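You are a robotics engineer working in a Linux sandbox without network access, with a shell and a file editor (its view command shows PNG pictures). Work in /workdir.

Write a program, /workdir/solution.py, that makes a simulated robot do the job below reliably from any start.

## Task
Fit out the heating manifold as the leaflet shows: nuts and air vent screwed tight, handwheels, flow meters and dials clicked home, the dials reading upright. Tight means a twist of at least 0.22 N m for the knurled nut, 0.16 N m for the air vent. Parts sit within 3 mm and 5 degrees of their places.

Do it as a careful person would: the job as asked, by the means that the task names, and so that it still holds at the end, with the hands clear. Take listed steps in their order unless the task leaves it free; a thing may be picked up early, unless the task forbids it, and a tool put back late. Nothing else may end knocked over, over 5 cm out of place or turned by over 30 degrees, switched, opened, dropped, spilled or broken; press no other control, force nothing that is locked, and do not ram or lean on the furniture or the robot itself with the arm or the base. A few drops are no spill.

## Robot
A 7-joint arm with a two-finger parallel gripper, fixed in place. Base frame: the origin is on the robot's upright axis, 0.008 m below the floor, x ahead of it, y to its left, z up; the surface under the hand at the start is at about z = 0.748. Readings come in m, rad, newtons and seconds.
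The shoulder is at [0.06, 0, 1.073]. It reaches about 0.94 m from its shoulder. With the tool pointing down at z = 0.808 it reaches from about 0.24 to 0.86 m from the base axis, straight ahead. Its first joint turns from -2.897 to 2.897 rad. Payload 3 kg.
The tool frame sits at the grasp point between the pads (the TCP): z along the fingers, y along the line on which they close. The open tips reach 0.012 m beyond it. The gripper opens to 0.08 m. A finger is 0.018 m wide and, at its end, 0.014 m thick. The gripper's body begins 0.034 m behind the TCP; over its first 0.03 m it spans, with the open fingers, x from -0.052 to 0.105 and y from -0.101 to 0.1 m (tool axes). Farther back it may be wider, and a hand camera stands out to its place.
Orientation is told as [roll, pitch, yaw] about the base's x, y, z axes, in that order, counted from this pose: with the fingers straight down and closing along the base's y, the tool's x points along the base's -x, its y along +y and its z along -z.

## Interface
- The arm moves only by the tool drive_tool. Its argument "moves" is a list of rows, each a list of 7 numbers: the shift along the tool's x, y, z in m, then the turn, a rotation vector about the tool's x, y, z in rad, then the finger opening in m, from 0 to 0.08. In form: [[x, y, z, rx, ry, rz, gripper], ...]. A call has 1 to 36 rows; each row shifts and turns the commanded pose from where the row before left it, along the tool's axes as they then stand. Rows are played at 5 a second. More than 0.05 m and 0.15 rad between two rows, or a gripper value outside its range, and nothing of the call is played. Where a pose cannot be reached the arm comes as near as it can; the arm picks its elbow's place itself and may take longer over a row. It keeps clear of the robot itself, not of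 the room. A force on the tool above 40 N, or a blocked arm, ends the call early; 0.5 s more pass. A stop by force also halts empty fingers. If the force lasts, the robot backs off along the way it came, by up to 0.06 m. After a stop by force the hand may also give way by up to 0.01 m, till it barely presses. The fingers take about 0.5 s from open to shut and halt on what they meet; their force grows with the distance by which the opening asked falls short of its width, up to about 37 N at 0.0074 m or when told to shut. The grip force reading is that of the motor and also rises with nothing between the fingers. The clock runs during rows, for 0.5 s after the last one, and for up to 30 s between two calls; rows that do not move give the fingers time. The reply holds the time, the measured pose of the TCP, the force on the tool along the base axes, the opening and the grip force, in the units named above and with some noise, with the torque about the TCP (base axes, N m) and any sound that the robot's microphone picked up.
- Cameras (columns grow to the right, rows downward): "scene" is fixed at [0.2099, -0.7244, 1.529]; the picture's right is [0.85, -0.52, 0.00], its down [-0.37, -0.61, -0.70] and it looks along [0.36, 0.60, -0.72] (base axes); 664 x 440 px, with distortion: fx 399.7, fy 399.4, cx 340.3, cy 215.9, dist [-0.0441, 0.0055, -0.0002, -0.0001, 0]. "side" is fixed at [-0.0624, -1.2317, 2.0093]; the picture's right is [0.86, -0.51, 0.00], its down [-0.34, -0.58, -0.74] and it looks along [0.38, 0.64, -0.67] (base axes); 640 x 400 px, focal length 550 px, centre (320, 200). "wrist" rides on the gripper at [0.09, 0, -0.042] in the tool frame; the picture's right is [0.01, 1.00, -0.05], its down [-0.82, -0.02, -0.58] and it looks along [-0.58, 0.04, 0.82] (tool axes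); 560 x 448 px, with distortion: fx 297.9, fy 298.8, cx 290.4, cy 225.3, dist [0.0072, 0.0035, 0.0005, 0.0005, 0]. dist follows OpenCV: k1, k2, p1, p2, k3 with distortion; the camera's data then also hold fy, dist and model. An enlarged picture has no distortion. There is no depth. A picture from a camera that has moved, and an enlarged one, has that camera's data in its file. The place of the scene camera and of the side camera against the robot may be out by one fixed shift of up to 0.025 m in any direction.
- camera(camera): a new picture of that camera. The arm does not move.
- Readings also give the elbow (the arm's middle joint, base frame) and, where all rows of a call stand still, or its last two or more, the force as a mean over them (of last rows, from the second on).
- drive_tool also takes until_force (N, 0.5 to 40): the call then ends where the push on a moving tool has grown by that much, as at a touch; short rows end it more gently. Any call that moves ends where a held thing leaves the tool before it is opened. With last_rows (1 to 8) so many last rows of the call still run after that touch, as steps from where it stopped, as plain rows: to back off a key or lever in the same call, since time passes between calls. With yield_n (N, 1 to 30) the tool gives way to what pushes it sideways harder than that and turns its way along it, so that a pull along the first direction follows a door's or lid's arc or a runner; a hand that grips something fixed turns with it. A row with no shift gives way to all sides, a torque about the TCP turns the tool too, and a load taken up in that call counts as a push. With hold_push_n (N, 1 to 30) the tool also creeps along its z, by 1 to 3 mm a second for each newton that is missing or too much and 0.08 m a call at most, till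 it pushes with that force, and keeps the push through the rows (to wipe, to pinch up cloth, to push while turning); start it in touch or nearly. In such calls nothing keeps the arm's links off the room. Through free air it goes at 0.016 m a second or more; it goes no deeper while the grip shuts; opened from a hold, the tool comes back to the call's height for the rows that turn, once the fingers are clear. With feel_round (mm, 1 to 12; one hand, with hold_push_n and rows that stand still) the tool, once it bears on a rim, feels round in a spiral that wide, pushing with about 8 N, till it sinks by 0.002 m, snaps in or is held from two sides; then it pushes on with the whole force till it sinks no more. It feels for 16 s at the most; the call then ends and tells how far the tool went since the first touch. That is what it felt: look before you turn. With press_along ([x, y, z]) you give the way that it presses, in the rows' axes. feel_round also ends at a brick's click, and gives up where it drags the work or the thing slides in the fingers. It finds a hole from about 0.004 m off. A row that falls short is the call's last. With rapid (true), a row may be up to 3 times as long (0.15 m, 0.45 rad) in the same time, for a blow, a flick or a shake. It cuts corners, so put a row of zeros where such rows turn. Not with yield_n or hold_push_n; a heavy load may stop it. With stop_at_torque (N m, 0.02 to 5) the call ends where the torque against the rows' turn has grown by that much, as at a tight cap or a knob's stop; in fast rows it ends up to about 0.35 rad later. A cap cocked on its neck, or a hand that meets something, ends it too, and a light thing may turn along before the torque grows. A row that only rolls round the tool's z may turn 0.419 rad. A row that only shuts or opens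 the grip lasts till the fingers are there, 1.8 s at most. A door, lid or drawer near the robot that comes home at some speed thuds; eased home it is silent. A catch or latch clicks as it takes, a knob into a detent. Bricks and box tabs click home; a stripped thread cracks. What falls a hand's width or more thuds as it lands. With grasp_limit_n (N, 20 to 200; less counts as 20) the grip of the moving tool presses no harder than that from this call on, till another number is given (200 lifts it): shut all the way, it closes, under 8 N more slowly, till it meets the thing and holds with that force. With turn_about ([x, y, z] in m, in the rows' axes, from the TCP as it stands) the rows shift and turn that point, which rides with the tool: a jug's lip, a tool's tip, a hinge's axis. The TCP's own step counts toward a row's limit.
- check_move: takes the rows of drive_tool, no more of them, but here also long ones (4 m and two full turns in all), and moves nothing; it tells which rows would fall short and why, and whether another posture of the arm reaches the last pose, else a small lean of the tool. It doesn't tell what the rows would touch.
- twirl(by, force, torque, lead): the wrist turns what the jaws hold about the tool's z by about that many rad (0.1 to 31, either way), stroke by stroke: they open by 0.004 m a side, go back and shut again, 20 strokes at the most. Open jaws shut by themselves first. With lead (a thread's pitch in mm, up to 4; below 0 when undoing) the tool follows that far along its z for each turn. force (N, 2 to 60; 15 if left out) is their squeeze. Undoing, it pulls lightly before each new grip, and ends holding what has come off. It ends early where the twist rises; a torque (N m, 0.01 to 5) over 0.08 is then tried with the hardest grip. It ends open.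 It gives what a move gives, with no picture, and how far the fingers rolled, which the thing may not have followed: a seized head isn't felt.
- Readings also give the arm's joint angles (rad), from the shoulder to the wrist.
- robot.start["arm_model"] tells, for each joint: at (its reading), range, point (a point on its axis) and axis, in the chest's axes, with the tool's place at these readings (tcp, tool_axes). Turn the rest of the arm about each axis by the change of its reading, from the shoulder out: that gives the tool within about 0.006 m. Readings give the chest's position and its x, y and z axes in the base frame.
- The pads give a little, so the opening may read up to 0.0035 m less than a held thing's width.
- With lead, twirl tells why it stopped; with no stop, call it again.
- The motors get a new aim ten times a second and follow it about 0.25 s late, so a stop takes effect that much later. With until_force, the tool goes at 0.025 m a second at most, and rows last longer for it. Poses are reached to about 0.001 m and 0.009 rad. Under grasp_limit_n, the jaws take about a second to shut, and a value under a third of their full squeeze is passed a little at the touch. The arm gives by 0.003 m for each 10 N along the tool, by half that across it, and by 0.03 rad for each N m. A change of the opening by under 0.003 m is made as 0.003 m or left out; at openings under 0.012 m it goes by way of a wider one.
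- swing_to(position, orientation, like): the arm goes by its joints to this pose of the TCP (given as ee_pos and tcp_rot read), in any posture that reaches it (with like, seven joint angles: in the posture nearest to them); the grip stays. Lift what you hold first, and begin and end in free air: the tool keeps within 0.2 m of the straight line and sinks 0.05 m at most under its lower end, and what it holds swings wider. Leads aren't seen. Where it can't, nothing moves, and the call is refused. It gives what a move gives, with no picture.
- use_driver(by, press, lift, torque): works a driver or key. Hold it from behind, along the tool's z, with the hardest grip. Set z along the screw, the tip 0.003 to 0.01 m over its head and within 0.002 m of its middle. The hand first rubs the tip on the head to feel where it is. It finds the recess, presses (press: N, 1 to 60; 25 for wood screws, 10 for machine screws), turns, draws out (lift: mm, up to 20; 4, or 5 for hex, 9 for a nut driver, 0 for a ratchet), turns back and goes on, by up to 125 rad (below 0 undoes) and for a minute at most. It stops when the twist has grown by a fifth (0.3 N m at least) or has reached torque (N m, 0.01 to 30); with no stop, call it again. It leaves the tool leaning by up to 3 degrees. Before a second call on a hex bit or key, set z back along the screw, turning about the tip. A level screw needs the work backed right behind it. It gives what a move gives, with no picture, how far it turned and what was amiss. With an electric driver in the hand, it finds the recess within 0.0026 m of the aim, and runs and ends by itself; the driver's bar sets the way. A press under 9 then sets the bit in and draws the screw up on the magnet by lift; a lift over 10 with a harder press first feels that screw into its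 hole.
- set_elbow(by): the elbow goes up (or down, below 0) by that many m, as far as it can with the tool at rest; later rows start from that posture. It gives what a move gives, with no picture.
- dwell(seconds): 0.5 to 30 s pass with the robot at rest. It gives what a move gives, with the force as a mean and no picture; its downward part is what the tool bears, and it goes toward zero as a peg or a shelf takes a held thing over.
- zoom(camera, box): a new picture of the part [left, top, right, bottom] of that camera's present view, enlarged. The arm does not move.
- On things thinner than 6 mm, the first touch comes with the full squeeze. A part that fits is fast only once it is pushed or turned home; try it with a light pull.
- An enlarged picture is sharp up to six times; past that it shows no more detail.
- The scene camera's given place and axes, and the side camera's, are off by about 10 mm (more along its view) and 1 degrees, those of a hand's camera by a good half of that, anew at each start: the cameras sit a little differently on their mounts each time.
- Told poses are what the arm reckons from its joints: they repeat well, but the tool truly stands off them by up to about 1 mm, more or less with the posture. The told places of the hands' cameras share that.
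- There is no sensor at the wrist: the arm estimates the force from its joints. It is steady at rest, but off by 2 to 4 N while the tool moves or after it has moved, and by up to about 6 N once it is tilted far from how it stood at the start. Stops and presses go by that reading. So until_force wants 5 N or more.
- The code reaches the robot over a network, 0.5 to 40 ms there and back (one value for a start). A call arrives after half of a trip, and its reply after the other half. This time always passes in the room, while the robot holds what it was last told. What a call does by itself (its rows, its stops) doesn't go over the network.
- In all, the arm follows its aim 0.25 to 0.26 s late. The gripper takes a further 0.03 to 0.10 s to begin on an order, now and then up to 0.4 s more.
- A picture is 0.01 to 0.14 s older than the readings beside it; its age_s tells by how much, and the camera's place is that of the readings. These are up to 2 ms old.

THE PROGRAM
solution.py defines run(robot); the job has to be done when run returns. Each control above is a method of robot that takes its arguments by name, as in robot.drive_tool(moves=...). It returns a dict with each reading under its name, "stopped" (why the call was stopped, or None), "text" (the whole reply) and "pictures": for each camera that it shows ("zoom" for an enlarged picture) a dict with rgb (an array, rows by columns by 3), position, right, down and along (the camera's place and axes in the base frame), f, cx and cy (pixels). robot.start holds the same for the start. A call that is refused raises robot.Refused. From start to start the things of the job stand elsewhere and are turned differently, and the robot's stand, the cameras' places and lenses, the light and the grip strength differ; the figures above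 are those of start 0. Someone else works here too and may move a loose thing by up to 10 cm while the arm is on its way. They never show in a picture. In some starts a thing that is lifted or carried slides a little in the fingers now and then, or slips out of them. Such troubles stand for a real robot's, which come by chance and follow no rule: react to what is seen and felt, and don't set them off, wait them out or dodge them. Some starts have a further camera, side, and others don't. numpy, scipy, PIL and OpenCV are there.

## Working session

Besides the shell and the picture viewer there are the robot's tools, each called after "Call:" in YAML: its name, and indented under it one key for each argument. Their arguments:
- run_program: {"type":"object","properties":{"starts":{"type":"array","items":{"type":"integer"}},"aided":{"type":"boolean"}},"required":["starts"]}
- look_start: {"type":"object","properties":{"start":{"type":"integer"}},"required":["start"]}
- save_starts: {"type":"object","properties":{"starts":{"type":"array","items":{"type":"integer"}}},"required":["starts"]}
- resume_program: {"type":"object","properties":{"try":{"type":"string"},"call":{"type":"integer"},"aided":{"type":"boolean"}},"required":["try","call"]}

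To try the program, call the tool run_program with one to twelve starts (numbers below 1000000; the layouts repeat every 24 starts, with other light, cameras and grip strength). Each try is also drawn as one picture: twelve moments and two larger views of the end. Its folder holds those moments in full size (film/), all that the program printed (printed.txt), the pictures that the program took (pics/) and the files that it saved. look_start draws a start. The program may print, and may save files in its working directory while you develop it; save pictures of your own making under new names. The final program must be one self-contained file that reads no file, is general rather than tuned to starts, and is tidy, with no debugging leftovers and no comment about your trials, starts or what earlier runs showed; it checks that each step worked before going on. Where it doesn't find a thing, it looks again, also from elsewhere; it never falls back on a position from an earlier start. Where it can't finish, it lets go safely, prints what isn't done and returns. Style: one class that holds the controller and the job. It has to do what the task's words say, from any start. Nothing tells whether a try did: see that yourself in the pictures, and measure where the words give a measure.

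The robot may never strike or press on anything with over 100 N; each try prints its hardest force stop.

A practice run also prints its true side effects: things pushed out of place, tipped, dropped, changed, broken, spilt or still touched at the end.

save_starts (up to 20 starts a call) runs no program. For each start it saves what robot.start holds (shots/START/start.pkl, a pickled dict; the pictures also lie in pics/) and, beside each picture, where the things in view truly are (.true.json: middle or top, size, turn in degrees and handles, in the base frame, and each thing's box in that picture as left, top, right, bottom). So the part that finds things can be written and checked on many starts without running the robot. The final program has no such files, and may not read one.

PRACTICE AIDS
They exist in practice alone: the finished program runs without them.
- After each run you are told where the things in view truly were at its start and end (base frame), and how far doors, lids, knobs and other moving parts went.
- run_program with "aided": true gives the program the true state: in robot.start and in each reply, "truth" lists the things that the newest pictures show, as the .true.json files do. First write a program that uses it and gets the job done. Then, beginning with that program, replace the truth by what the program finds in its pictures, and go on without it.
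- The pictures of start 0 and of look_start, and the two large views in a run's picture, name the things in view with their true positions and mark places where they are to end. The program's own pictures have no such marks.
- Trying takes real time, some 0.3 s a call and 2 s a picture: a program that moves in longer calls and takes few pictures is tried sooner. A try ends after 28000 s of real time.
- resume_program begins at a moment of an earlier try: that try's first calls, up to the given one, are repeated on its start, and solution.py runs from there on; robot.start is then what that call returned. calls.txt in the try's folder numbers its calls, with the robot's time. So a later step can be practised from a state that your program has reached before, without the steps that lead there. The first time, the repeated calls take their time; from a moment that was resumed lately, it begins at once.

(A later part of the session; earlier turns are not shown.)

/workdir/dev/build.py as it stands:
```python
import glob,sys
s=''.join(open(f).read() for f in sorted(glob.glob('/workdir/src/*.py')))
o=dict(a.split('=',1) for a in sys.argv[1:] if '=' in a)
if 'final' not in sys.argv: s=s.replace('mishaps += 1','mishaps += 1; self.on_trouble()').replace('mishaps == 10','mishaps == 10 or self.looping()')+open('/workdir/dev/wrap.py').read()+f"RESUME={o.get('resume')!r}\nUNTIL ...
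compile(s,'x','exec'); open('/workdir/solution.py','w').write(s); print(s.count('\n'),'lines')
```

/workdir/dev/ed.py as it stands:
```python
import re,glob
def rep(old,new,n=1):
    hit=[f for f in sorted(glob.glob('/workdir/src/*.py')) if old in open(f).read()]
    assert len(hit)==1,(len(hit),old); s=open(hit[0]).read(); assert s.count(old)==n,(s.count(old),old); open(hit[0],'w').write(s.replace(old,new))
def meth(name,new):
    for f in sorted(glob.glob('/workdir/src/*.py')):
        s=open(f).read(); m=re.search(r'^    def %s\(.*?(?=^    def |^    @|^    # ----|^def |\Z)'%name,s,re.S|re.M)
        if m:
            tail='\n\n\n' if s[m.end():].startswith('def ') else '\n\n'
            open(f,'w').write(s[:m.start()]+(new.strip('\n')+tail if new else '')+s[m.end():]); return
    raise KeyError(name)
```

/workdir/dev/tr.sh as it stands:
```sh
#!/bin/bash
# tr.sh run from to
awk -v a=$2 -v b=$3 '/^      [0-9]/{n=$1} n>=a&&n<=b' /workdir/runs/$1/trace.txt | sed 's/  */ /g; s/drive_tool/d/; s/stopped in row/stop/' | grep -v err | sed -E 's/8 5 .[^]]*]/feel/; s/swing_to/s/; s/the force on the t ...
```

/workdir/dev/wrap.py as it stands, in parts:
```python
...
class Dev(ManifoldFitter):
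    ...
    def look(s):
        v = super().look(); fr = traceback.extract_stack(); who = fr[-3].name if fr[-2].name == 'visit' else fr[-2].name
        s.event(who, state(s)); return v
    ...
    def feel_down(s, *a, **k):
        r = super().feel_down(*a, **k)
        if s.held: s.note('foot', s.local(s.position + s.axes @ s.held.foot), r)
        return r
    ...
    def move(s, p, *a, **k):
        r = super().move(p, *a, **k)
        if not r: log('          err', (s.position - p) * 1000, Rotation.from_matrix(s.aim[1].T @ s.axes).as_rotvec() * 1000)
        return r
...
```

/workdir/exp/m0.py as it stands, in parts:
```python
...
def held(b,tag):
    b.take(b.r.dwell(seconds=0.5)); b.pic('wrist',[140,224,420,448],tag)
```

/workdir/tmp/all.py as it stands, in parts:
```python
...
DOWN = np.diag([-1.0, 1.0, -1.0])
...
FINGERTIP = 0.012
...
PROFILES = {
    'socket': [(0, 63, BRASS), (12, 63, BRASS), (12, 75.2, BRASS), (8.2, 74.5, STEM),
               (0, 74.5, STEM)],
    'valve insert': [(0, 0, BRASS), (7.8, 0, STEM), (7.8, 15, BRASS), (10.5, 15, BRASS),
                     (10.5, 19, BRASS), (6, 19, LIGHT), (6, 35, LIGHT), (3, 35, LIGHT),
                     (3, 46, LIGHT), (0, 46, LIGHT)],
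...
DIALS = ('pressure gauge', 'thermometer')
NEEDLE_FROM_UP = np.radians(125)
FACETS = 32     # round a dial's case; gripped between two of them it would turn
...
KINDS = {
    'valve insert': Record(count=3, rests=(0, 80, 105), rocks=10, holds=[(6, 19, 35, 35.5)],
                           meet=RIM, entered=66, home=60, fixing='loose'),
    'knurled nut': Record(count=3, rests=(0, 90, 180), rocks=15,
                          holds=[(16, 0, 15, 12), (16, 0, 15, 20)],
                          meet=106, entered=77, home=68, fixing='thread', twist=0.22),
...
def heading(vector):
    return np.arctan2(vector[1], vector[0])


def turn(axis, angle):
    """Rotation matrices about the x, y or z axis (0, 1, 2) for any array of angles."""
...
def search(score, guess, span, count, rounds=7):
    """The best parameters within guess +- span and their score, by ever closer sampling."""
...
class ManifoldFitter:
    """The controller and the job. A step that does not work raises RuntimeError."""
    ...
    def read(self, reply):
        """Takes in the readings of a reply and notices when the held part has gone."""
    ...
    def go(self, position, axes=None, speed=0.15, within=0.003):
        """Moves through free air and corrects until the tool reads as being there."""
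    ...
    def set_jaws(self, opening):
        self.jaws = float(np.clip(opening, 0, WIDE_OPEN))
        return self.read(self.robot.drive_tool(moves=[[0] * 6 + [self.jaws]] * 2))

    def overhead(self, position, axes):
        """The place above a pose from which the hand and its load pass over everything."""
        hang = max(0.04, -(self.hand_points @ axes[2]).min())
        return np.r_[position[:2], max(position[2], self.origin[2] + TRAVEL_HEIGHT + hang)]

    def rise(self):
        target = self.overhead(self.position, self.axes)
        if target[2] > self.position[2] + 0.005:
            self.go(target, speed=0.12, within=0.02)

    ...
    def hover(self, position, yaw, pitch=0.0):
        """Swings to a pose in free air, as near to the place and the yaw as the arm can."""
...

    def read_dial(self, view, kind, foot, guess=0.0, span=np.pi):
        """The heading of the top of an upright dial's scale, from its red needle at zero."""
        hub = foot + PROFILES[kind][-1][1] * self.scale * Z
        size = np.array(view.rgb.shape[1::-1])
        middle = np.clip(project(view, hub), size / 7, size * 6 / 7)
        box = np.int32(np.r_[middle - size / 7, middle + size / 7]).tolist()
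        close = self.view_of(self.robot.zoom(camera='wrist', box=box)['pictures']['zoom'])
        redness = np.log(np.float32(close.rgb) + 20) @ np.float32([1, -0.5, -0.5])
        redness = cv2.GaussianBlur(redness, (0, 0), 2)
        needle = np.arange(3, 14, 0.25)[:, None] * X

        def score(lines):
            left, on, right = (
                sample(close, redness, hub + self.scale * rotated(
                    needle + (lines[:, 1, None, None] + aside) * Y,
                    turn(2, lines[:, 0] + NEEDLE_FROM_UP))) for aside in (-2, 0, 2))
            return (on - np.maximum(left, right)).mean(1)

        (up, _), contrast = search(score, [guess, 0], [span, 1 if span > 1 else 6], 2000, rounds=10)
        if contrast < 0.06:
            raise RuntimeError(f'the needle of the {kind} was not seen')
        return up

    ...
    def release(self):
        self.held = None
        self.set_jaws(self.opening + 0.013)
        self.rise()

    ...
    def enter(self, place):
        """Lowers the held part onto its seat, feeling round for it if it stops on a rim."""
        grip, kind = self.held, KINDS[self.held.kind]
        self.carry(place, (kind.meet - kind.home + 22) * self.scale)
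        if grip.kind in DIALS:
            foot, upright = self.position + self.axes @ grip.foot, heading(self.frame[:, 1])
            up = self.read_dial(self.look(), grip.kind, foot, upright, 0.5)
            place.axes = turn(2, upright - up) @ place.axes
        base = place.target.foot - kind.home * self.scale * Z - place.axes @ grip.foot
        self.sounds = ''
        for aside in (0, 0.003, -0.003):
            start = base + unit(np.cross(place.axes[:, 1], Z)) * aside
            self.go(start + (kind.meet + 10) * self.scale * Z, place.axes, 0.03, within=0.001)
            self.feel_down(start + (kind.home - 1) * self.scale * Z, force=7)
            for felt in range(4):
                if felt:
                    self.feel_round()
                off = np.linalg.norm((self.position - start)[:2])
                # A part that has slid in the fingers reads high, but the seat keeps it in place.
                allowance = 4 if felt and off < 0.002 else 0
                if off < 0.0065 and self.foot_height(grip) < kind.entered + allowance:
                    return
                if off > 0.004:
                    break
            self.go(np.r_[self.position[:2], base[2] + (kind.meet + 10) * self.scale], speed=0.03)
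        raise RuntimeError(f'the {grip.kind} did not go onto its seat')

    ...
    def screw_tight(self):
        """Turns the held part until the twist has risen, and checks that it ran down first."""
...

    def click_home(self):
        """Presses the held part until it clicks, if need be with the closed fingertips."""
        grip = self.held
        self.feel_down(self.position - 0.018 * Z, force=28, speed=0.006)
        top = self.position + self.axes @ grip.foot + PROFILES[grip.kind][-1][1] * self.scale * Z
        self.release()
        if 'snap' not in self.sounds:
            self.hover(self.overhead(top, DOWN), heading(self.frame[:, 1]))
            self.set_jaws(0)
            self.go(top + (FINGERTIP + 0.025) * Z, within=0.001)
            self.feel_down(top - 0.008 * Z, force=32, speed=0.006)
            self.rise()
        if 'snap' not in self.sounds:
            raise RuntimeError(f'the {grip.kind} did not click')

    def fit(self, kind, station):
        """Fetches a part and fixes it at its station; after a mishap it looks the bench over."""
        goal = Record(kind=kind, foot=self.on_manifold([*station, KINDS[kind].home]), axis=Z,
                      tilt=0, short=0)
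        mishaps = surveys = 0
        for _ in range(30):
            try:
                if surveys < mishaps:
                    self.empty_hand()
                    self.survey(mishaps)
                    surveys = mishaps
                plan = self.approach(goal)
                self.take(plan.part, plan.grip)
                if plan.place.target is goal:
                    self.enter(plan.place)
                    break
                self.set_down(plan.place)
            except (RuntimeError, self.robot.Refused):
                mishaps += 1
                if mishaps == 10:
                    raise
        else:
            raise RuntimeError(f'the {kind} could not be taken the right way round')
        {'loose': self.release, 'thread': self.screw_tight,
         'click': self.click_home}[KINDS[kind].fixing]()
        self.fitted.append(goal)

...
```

```bash
cd /workdir && for f in runs/01[578]_start*/trace.txt; do awk -v f=$f '/^STEP/{k=$3 $4} /snap/{s=$0; gsub(/ +/," ",s); m=(s~/\] 28 >/)?"press":((s~/\] 32 >/)?"tips":((s~/ 8 5 /)?"feel":"enter")); printf "%s:%s ",substr(k,1,2),m} END{print substr(f,6,12)}' $f; done | sed 's/:press//g'; dev/tr.sh 018_start2 400 410 200;  dev/tr.sh 018_start1 392 396 200
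```

```text
015_start0/t
015_start4/t
bl gr 015_start5/t
bl gr ye 015_start7/t
bl gr ye fl fl fl pr th 015_start73/
015_start9/t
bl gr ye fl fl:feel fl pr th 017_start0/t
017_start11/
bl gr ye fl fl 017_start2/t
bl gr ye fl fl fl pr th 017_start5/t
017_start7/t
017_start8/t
bl gr ye fl fl fl pr th 018_start1/t
bl gr ye fl fl fl pr th 018_start10/
bl gr ye fl fl fl pr th 018_start11/
bl gr ye fl fl fl pr th 018_start2/t
bl gr ye fl fl fl pr th 018_start3/t
bl gr ye fl fl fl pr th 018_start6/t
bl gr ye fl fl fl pr th 018_start7/t
bl gr ye fl fl fl pr th 018_start8/t
 400 1167.0 d 2 [0. 0. 0. 0. 0. 0.] > [ 467.5 -179.7 772.7] F [1.4, -0.5, 0.9] Mz -0.28 o 0.0455 31.0 
 401 1169.3 d 9 [ 0. 0. -159.2 0. 0. 0. ] > [ 467.3 -180. 932. ] F [1.4, -0.2, -1.6] Mz -0.1 o 0.0455 31.2 
 402 1172.7 s [0.29, 0.27, -0.0, 2.09, 0.0, 0.78, 1.12] 0.01 > [616.2 167.3 932.2] F [1.1, -0.7, -1.0] Mz -0.13 o 0.0455 30.7 
 403 1174.2 d 5 [ 0. 0. 56.9 0. 0. 0. ] > [616.4 167. 875.3] F [1.4, -1.1, 0.8] Mz -0.2 o 0.0455 31.0 
 404 1174.2 camera wrist >
 405 1175.8 d 5 [ 0. 0. 12.6 0. 0. 0. ] > [616.6 167.2 862.3] F [0.7, -1.0, 0.1] Mz -0.25 o 0.0455 30.9 
 406 1177.8 d 11 [ 0. 0. 26.4 0. 0. 0. ] 7 > [616.4 166.9 850.5] F [1.4, -1.1, 1.7] Mz -0.14 o 0.0455 30.9 stop 8: touch
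 foot [-122.1 -40. 73.8] True
 407 1180.9 d 5 [0. 0. 0. 0. 0. 0.] feel > [615.7 166.7 838.1] F [2.0, -1.0, 1.6] Mz -0.03 o 0.0455 30.7 stop 5: it sank and bears again, or is held from t {'the tool went since the first touch': [-0.
 feels 1 [-121.9 -40.7 62. ]
 408 1184.2 d 16 [ 0.3 -0.7 18. 0. 0. 0. ] 28 > [616.1 166.6 836.2] F [1.7, -0.8, 1.3] Mz -0.29 o 0.0455 30.9 stop 14: touch
 foot [-121.8 -40.2 60.2] True
 409 1185.4 d 2 [0. 0. 0. 0. 0. 0.] > [616.2 165.8 835.8] F [1.8, -0.8, 0.5] Mz -0.16 o 0.0584 0.1 
 410 1187.1 d 6 [ -1. -0.2 -95.8 0. 0. 0. ] > [616.2 164.9 932.3] F [1.2, -0.4, -0.6] Mz -0.2 o 0.0584 0.1 
 392 1251.1 d 10 [ 0. 0. 23.4 0. 0. 0. ] 7 > [654.5 256.2 832.8] F [1.6, -0.1, -0.1] Mz 0.32 o 0.0401 34.1 stop 10: touch
 foot [-122.1 40.3 62.4] True
 feels 0 [-122.1 40.3 62.4]
 393 1254.6 d 16 [-0.6 -0.1 18. 0. 0. 0. ] 28 > [654.4 256.8 829.8] F [-0.5, 0.9, 0.6] Mz 0.35 o 0.0401 35.5 stop 15: touch
 foot [-123. 40.4 59.2] True
 394 1255.7 d 2 [0. 0. 0. 0. 0. 0.] > [654.3 256.1 829.8] F [-1.8, 0.5, -1.6] Mz 0.21 o 0.053 0.0 
 395 1257.7 d 7 [ 0.2 0.1 -107.7 0. 0. 0. ] > [654.2 255.6 938. ] F [-0.9, -0.8, -2.0] Mz 0.03 o 0.053 0.1 
STEP 14 thermometer (-122, -40) after call 395 t 1257.7
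 396 1260.5 s [-0.32, 0.18, -0.19, 2.21, 0.05, 0.75, -1.34] 0.01 > [ 540.3 -265.6 937.2] F [1.1, 0.5, -1.1] Mz 0.11 o 0.053 0.1 
```

```bash
cd /workdir && cat > tmp/e.py <<'EOF'
exec(open('/workdir/dev/ed.py').read())
rep("def read_dial(self, view, kind, foot, guess=0.0, span=np.pi):","def read_dial(self, view, kind, foot):")
rep("search(score, [guess, 0], [span, 1 if span > 1 else 6], 2000, rounds=10)","search(score, [0, 0], [np.pi, 2.5], 3000, rounds=10)")
rep('''        if grip.kind in DIALS:
            foot, upright = self.position + self.axes @ grip.foot, heading(self.frame[:, 1])
            up = self.read_dial(self.look(), grip.kind, foot, upright, 0.5)
            place.axes = turn(2, upright - up) @ place.axes
        base = place.target.foot - kind.home * self.scale * Z - place.axes @ grip.foot
        self.sounds = \'\'
''','''        base, self.sounds = place.position - kind.home * self.scale * Z, \'\'
''')
meth('click_home','''
    def set_upright(self):
        """Leaves the held dial loose in its socket, turned until it is seen to read upright."""
        grip, position = self.held, self.position
        foot = position + self.axes @ grip.foot
        for tolerance in np.radians([2, 2, 3, 3, 4]):
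            self.release()
            up = self.read_dial(self.look(), grip.kind, foot)
            error = heading(turn(2, -up) @ self.frame[:, 1])
            if abs(error) < tolerance or 'snap' in self.sounds:
                return
            self.feel_down(position, force=10, speed=0.025)
            self.set_jaws(0)
            self.move(position, turn(2, error) @ self.axes)
        self.release()

    def click_home(self, seat):
        """Presses the held part until it clicks, if need be with the closed fingertips."""
        kind = self.held.kind
        if kind in DIALS:
            self.set_upright()
        else:
            self.feel_down(self.position - 0.018 * Z, force=28, speed=0.006)
            self.release()
        top = seat + PROFILES[kind][-1][1] * self.scale * Z
        for force in (28, 34):
            if 'snap' not in self.sounds:
                self.hover(self.overhead(top, DOWN), heading(-self.axes[:, 0]))
                self.set_jaws(0)
                self.go(top + (FINGERTIP + 0.02) * Z, within=0.001)
                self.feel_down(top - 0.008 * Z, force=force, speed=0.006)
                self.rise()
        if 'snap' not in self.sounds:
            raise RuntimeError(f'the {kind} did not click')
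''')
rep('''        {'loose': self.release, 'thread': self.screw_tight,
         'click': self.click_home}[KINDS[kind].fixing]()
''','''        if KINDS[kind].fixing == 'thread':
            self.screw_tight()
        elif KINDS[kind].fixing == 'click':
            self.click_home(goal.foot)
        else:
            self.release()
''')
EOF
python tmp/e.py; cat > exp/x4.py <<'EOF'
Dev.asked = lambda s, kind, st: kind in DIALS
def rd(s, v, kind, foot):
    T = [t for t in s.robot.truth or [] if kind.split()[-1] in t['name']]
    up = ManifoldFitter.read_dial(s, v, kind, foot)
    if foot[2] > s.origin[2] + .03: print(kind[:3], 'err %.1f' % np.degrees(heading(turn(2, up) @ X @ s.frame) - np.pi / 2), 'true %.1f' % (T[0]['yaw'] - np.degrees(heading(s.frame[:, 0]))), T[0]['tilt'], end=' | ')
    return up + (0.1 if foot[2] < s.origin[2] + .03 and kind == DIALS[0] else 0)
Dev.read_dial = rd
EOF
python dev/build.py extra=exp/x4.py
```

```text
1477 lines
```

Call:
run_program:
  starts: [1,7,28]
  aided: true

```text
start 1: the program ran to its end; ended at 208 s after 104 calls; force stops 0; side effects: none; picture: runs/021_start1/film.png
truly, at the start (base frame, m): valve insert middle [0.787, 0.322, 0.764], turned -65.0 degrees; valve insert middle [0.599, 0.379, 0.764], turned 126.0 degrees; valve insert middle [0.752, 0.378, 0.764], turned -39.0 degrees; knurled nut middle [0.773, 0.259, 0.75], turned 62.0 degrees; knurled nut middle [0.575, 0.551, 0.75], turned -128.0 degrees; knurled nut middle [0.488, 0.337, 0.75], turned -116.0 degrees; blue handwheel middle [0.492, -0.118, 0.753], turned -90.0 degrees; green handwheel middle [0.62, -0.113, 0.753], turned -105.0 degrees; yellow handwheel middle [0.587, -0.182, 0.753], turned -74.0 degrees; flow meter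 middle [0.883, -0.254, 0.753], turned 47.0 degrees; flow meter middle [0.809, 0.018, 0.753], turned -82.0 degrees; flow meter middle [0.886, -0.204, 0.753], turned -104.0 degrees; pressure gauge middle [0.773, 0.139, 0.761], turned 21.0 degrees; dial thermometer middle [0.54, -0.266, 0.761], turned 102.0 degrees; air vent middle [0.461, -0.246, 0.758], turned -92.0 degrees
truly, at the end (base frame, m): valve insert middle [0.787, 0.322, 0.764], turned -65.0 degrees; valve insert middle [0.599, 0.379, 0.764], turned 126.0 degrees; valve insert middle [0.752, 0.378, 0.764], turned -39.0 degrees; knurled nut middle [0.773, 0.259, 0.75], turned 62.0 degrees; knurled nut middle [0.575, 0.551, 0.75], turned -128.0 degrees; knurled nut middle [0.488, 0.337, 0.75], turned -116.0 degrees; blue handwheel middle [0.492, -0.118, 0.753], turned -90.0 degrees; green handwheel middle [0.62, -0.113, 0.753], turned -105.0 degrees; yellow handwheel middle [0.587, -0.182, 0.753], turned -74.0 degrees; flow meter middle [0.883, -0.254, 0.753], turned 47.0 degrees; flow meter middle [0.809, 0.018, 0.753], turned -82.0 degrees; flow meter middle [0.886, -0.204, 0.753], turned -104.0 degrees; pressure gauge middle [0.655, 0.255, 0.818], turned -83.0 degrees; dial thermometer middle [0.58, 0.246, 0.818], turned -82.0 degrees; air vent middle [0.461, -0.246, 0.758], turned -92.0 degrees; valve block middle [0.67, 0.51, 0.766], turned -78.0 degrees
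pre err -5.6 true -5.4 0 | pre err 0.1 true 0.6 0 | the err 2.6 true 3.6 0 | the err 1.3 true 1.6 0 | |P|Tf fitted 2 t 208 real 229 cpu 58 yaw -83.6

start 7: the program ran to its end; ended at 185 s after 90 calls; force stops 0; side effects: none; picture: runs/021_start7/film.png
truly, at the start (base frame, m): valve insert middle [0.715, 0.433, 0.758], turned -28.0 degrees; valve insert middle [0.344, 0.417, 0.758], turned -123.0 degrees; valve insert middle [0.402, 0.424, 0.758], turned -129.0 degrees; knurled nut middle [0.407, 0.362, 0.743], turned -3.0 degrees; knurled nut middle [0.748, 0.333, 0.743], turned -160.0 degrees; knurled nut middle [0.439, -0.105, 0.743], turned 132.0 degrees; blue handwheel middle [0.499, 0.523, 0.746], turned -88.0 degrees; green handwheel middle [0.487, -0.045, 0.746], turned -45.0 degrees; yellow handwheel middle [0.547, -0.101, 0.746], turned -86.0 degrees; flow meter middle [0.481, -0.272, 0.747], turned -74.0 degrees; flow meter middle [0.758, 0.003, 0.747], turned 105.0 degrees; flow meter middle [0.781, -0.103, 0.747], turned -43.0 degrees; pressure gauge middle [0.749, 0.259, 0.755], turned -92.0 degrees; dial thermometer middle [0.724, 0.135, 0.755], turned 95.0 degrees; air vent middle [0.759, -0.304, 0.751], turned 106.0 degrees
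truly, at the end (base frame, m): valve insert middle [0.715, 0.433, 0.758], turned -28.0 degrees; valve insert middle [0.344, 0.417, 0.758], turned -123.0 degrees; valve insert middle [0.402, 0.424, 0.758], turned -129.0 degrees; knurled nut middle [0.407, 0.362, 0.743], turned -3.0 degrees; knurled nut middle [0.748, 0.333, 0.743], turned -160.0 degrees; knurled nut middle [0.439, -0.105, 0.743], turned 132.0 degrees; blue handwheel middle [0.499, 0.523, 0.746], turned -88.0 degrees; green handwheel middle [0.487, -0.045, 0.746], turned -45.0 degrees; yellow handwheel middle [0.547, -0.101, 0.746], turned -86.0 degrees; flow meter middle [0.481, -0.272, 0.747], turned -74.0 degrees; flow meter middle [0.758, 0.003, 0.747], turned 105.0 degrees; flow meter middle [0.781, -0.103, 0.747], turned -43.0 degrees; pressure gauge middle [0.615, 0.284, 0.814], turned -86.0 degrees; dial thermometer middle [0.537, 0.277, 0.814], turned -85.0 degrees; air vent middle [0.759, -0.304, 0.751], turned 106.0 degrees; valve block middle [0.602, 0.523, 0.744], turned -60.0 degrees
pre err -1.8 true -0.7 0 | the err -0.9 true 0.3 1 | |P|Tf fitted 2 t 185 real 192 cpu 39 yaw -85.3

start 28: the program ran to its end; ended at 189 s after 96 calls; force stops 0; side effects: none; picture: runs/021_start28/film.png
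truly, at the start (base frame, m): valve insert middle [0.836, 0.417, 0.756], turned -88.0 degrees; valve insert middle [0.736, 0.138, 0.756], turned 135.0 degrees; valve insert middle [0.581, 0.413, 0.756], turned -106.0 degrees; knurled nut middle [0.488, 0.004, 0.741], turned 179.0 degrees; knurled nut middle [0.473, -0.073, 0.741], turned -3.0 degrees; knurled nut middle [0.731, 0.247, 0.741], turned -53.0 degrees; blue handwheel middle [0.609, -0.162, 0.745], turned -97.0 degrees; green handwheel middle [0.57, -0.217, 0.745], turned -101.0 degrees; yellow handwheel middle [0.587, 0.356, 0.745], turned -110.0 degrees; flow meter middle [0.836, -0.255, 0.745], turned -91.0 degrees; flow meter middle [0.512, -0.14, 0.745], turned -114.0 degrees; flow meter middle [0.745, -0.052, 0.745], turned 99.0 degrees; pressure gauge middle [0.502, 0.161, 0.753], turned -50.0 degrees; dial thermometer middle [0.44, -0.283, 0.753], turned -4.0 degrees; air vent middle [0.425, -0.169, 0.749], turned -140.0 degrees; valve block middle [0.692, 0.46, 0.743], turned -116.0 degrees
truly, at the end (base frame, m): valve insert middle [0.836, 0.417, 0.756], turned -88.0 degrees; valve insert middle [0.736, 0.138, 0.756], turned 135.0 degrees; valve insert middle [0.581, 0.413, 0.756], turned -106.0 degrees; knurled nut middle [0.488, 0.004, 0.741], turned 179.0 degrees; knurled nut middle [0.473, -0.073, 0.741], turned -3.0 degrees; knurled nut middle [0.731, 0.247, 0.741], turned -53.0 degrees; blue handwheel middle [0.609, -0.162, 0.745], turned -97.0 degrees; green handwheel middle [0.57, -0.217, 0.745], turned -101.0 degrees; yellow handwheel middle [0.587, 0.356, 0.745], turned -110.0 degrees; flow meter middle [0.836, -0.255, 0.745], turned -91.0 degrees; flow meter middle [0.512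, -0.14, 0.745], turned -114.0 degrees; flow meter middle [0.745, -0.052, 0.745], turned 99.0 degrees; pressure gauge middle [0.666, 0.228, 0.812], turned -91.0 degrees; dial thermometer middle [0.588, 0.23, 0.812], turned -90.0 degrees; air vent middle [0.425, -0.169, 0.749], turned -140.0 degrees; valve block middle [0.692, 0.46, 0.743], turned -116.0 degrees
pre err -5.6 true -4.8 0 | pre err -0.0 true 0.2 0 | the err 0.4 true 0.2 0 | |P|T fitted 2 t 189 real 187 cpu 40 yaw -91.2
```

```bash
cd /workdir && cat > tmp/e.py <<'EOF'
exec(open('/workdir/dev/ed.py').read())
rep("np.radians(125)","np.radians(124.5)")
meth('set_upright','''
    def set_upright(self):
        """Leaves the held dial in its socket, turned until it is seen to read upright."""
        grip, position = self.held, self.position
        foot = position + self.axes @ grip.foot
        for tolerance in (2, 2, 3, 3, 4):
            self.release()
            up = self.read_dial(self.look(), grip.kind, foot)
            error, locked = heading(turn(2, -up) @ self.frame[:, 1]), 'snap' in self.sounds
            if abs(error) < np.radians(5 if locked else tolerance):
                return
            if locked or self.feel_down(position, force=10, speed=0.025):
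                break
            self.set_jaws(0)
            self.held = grip
            self.move(position, turn(2, error) @ self.axes)
        raise RuntimeError(f'the {grip.kind} does not read upright')
''')
EOF
python tmp/e.py; python dev/build.py
```

```text
1472 lines
```

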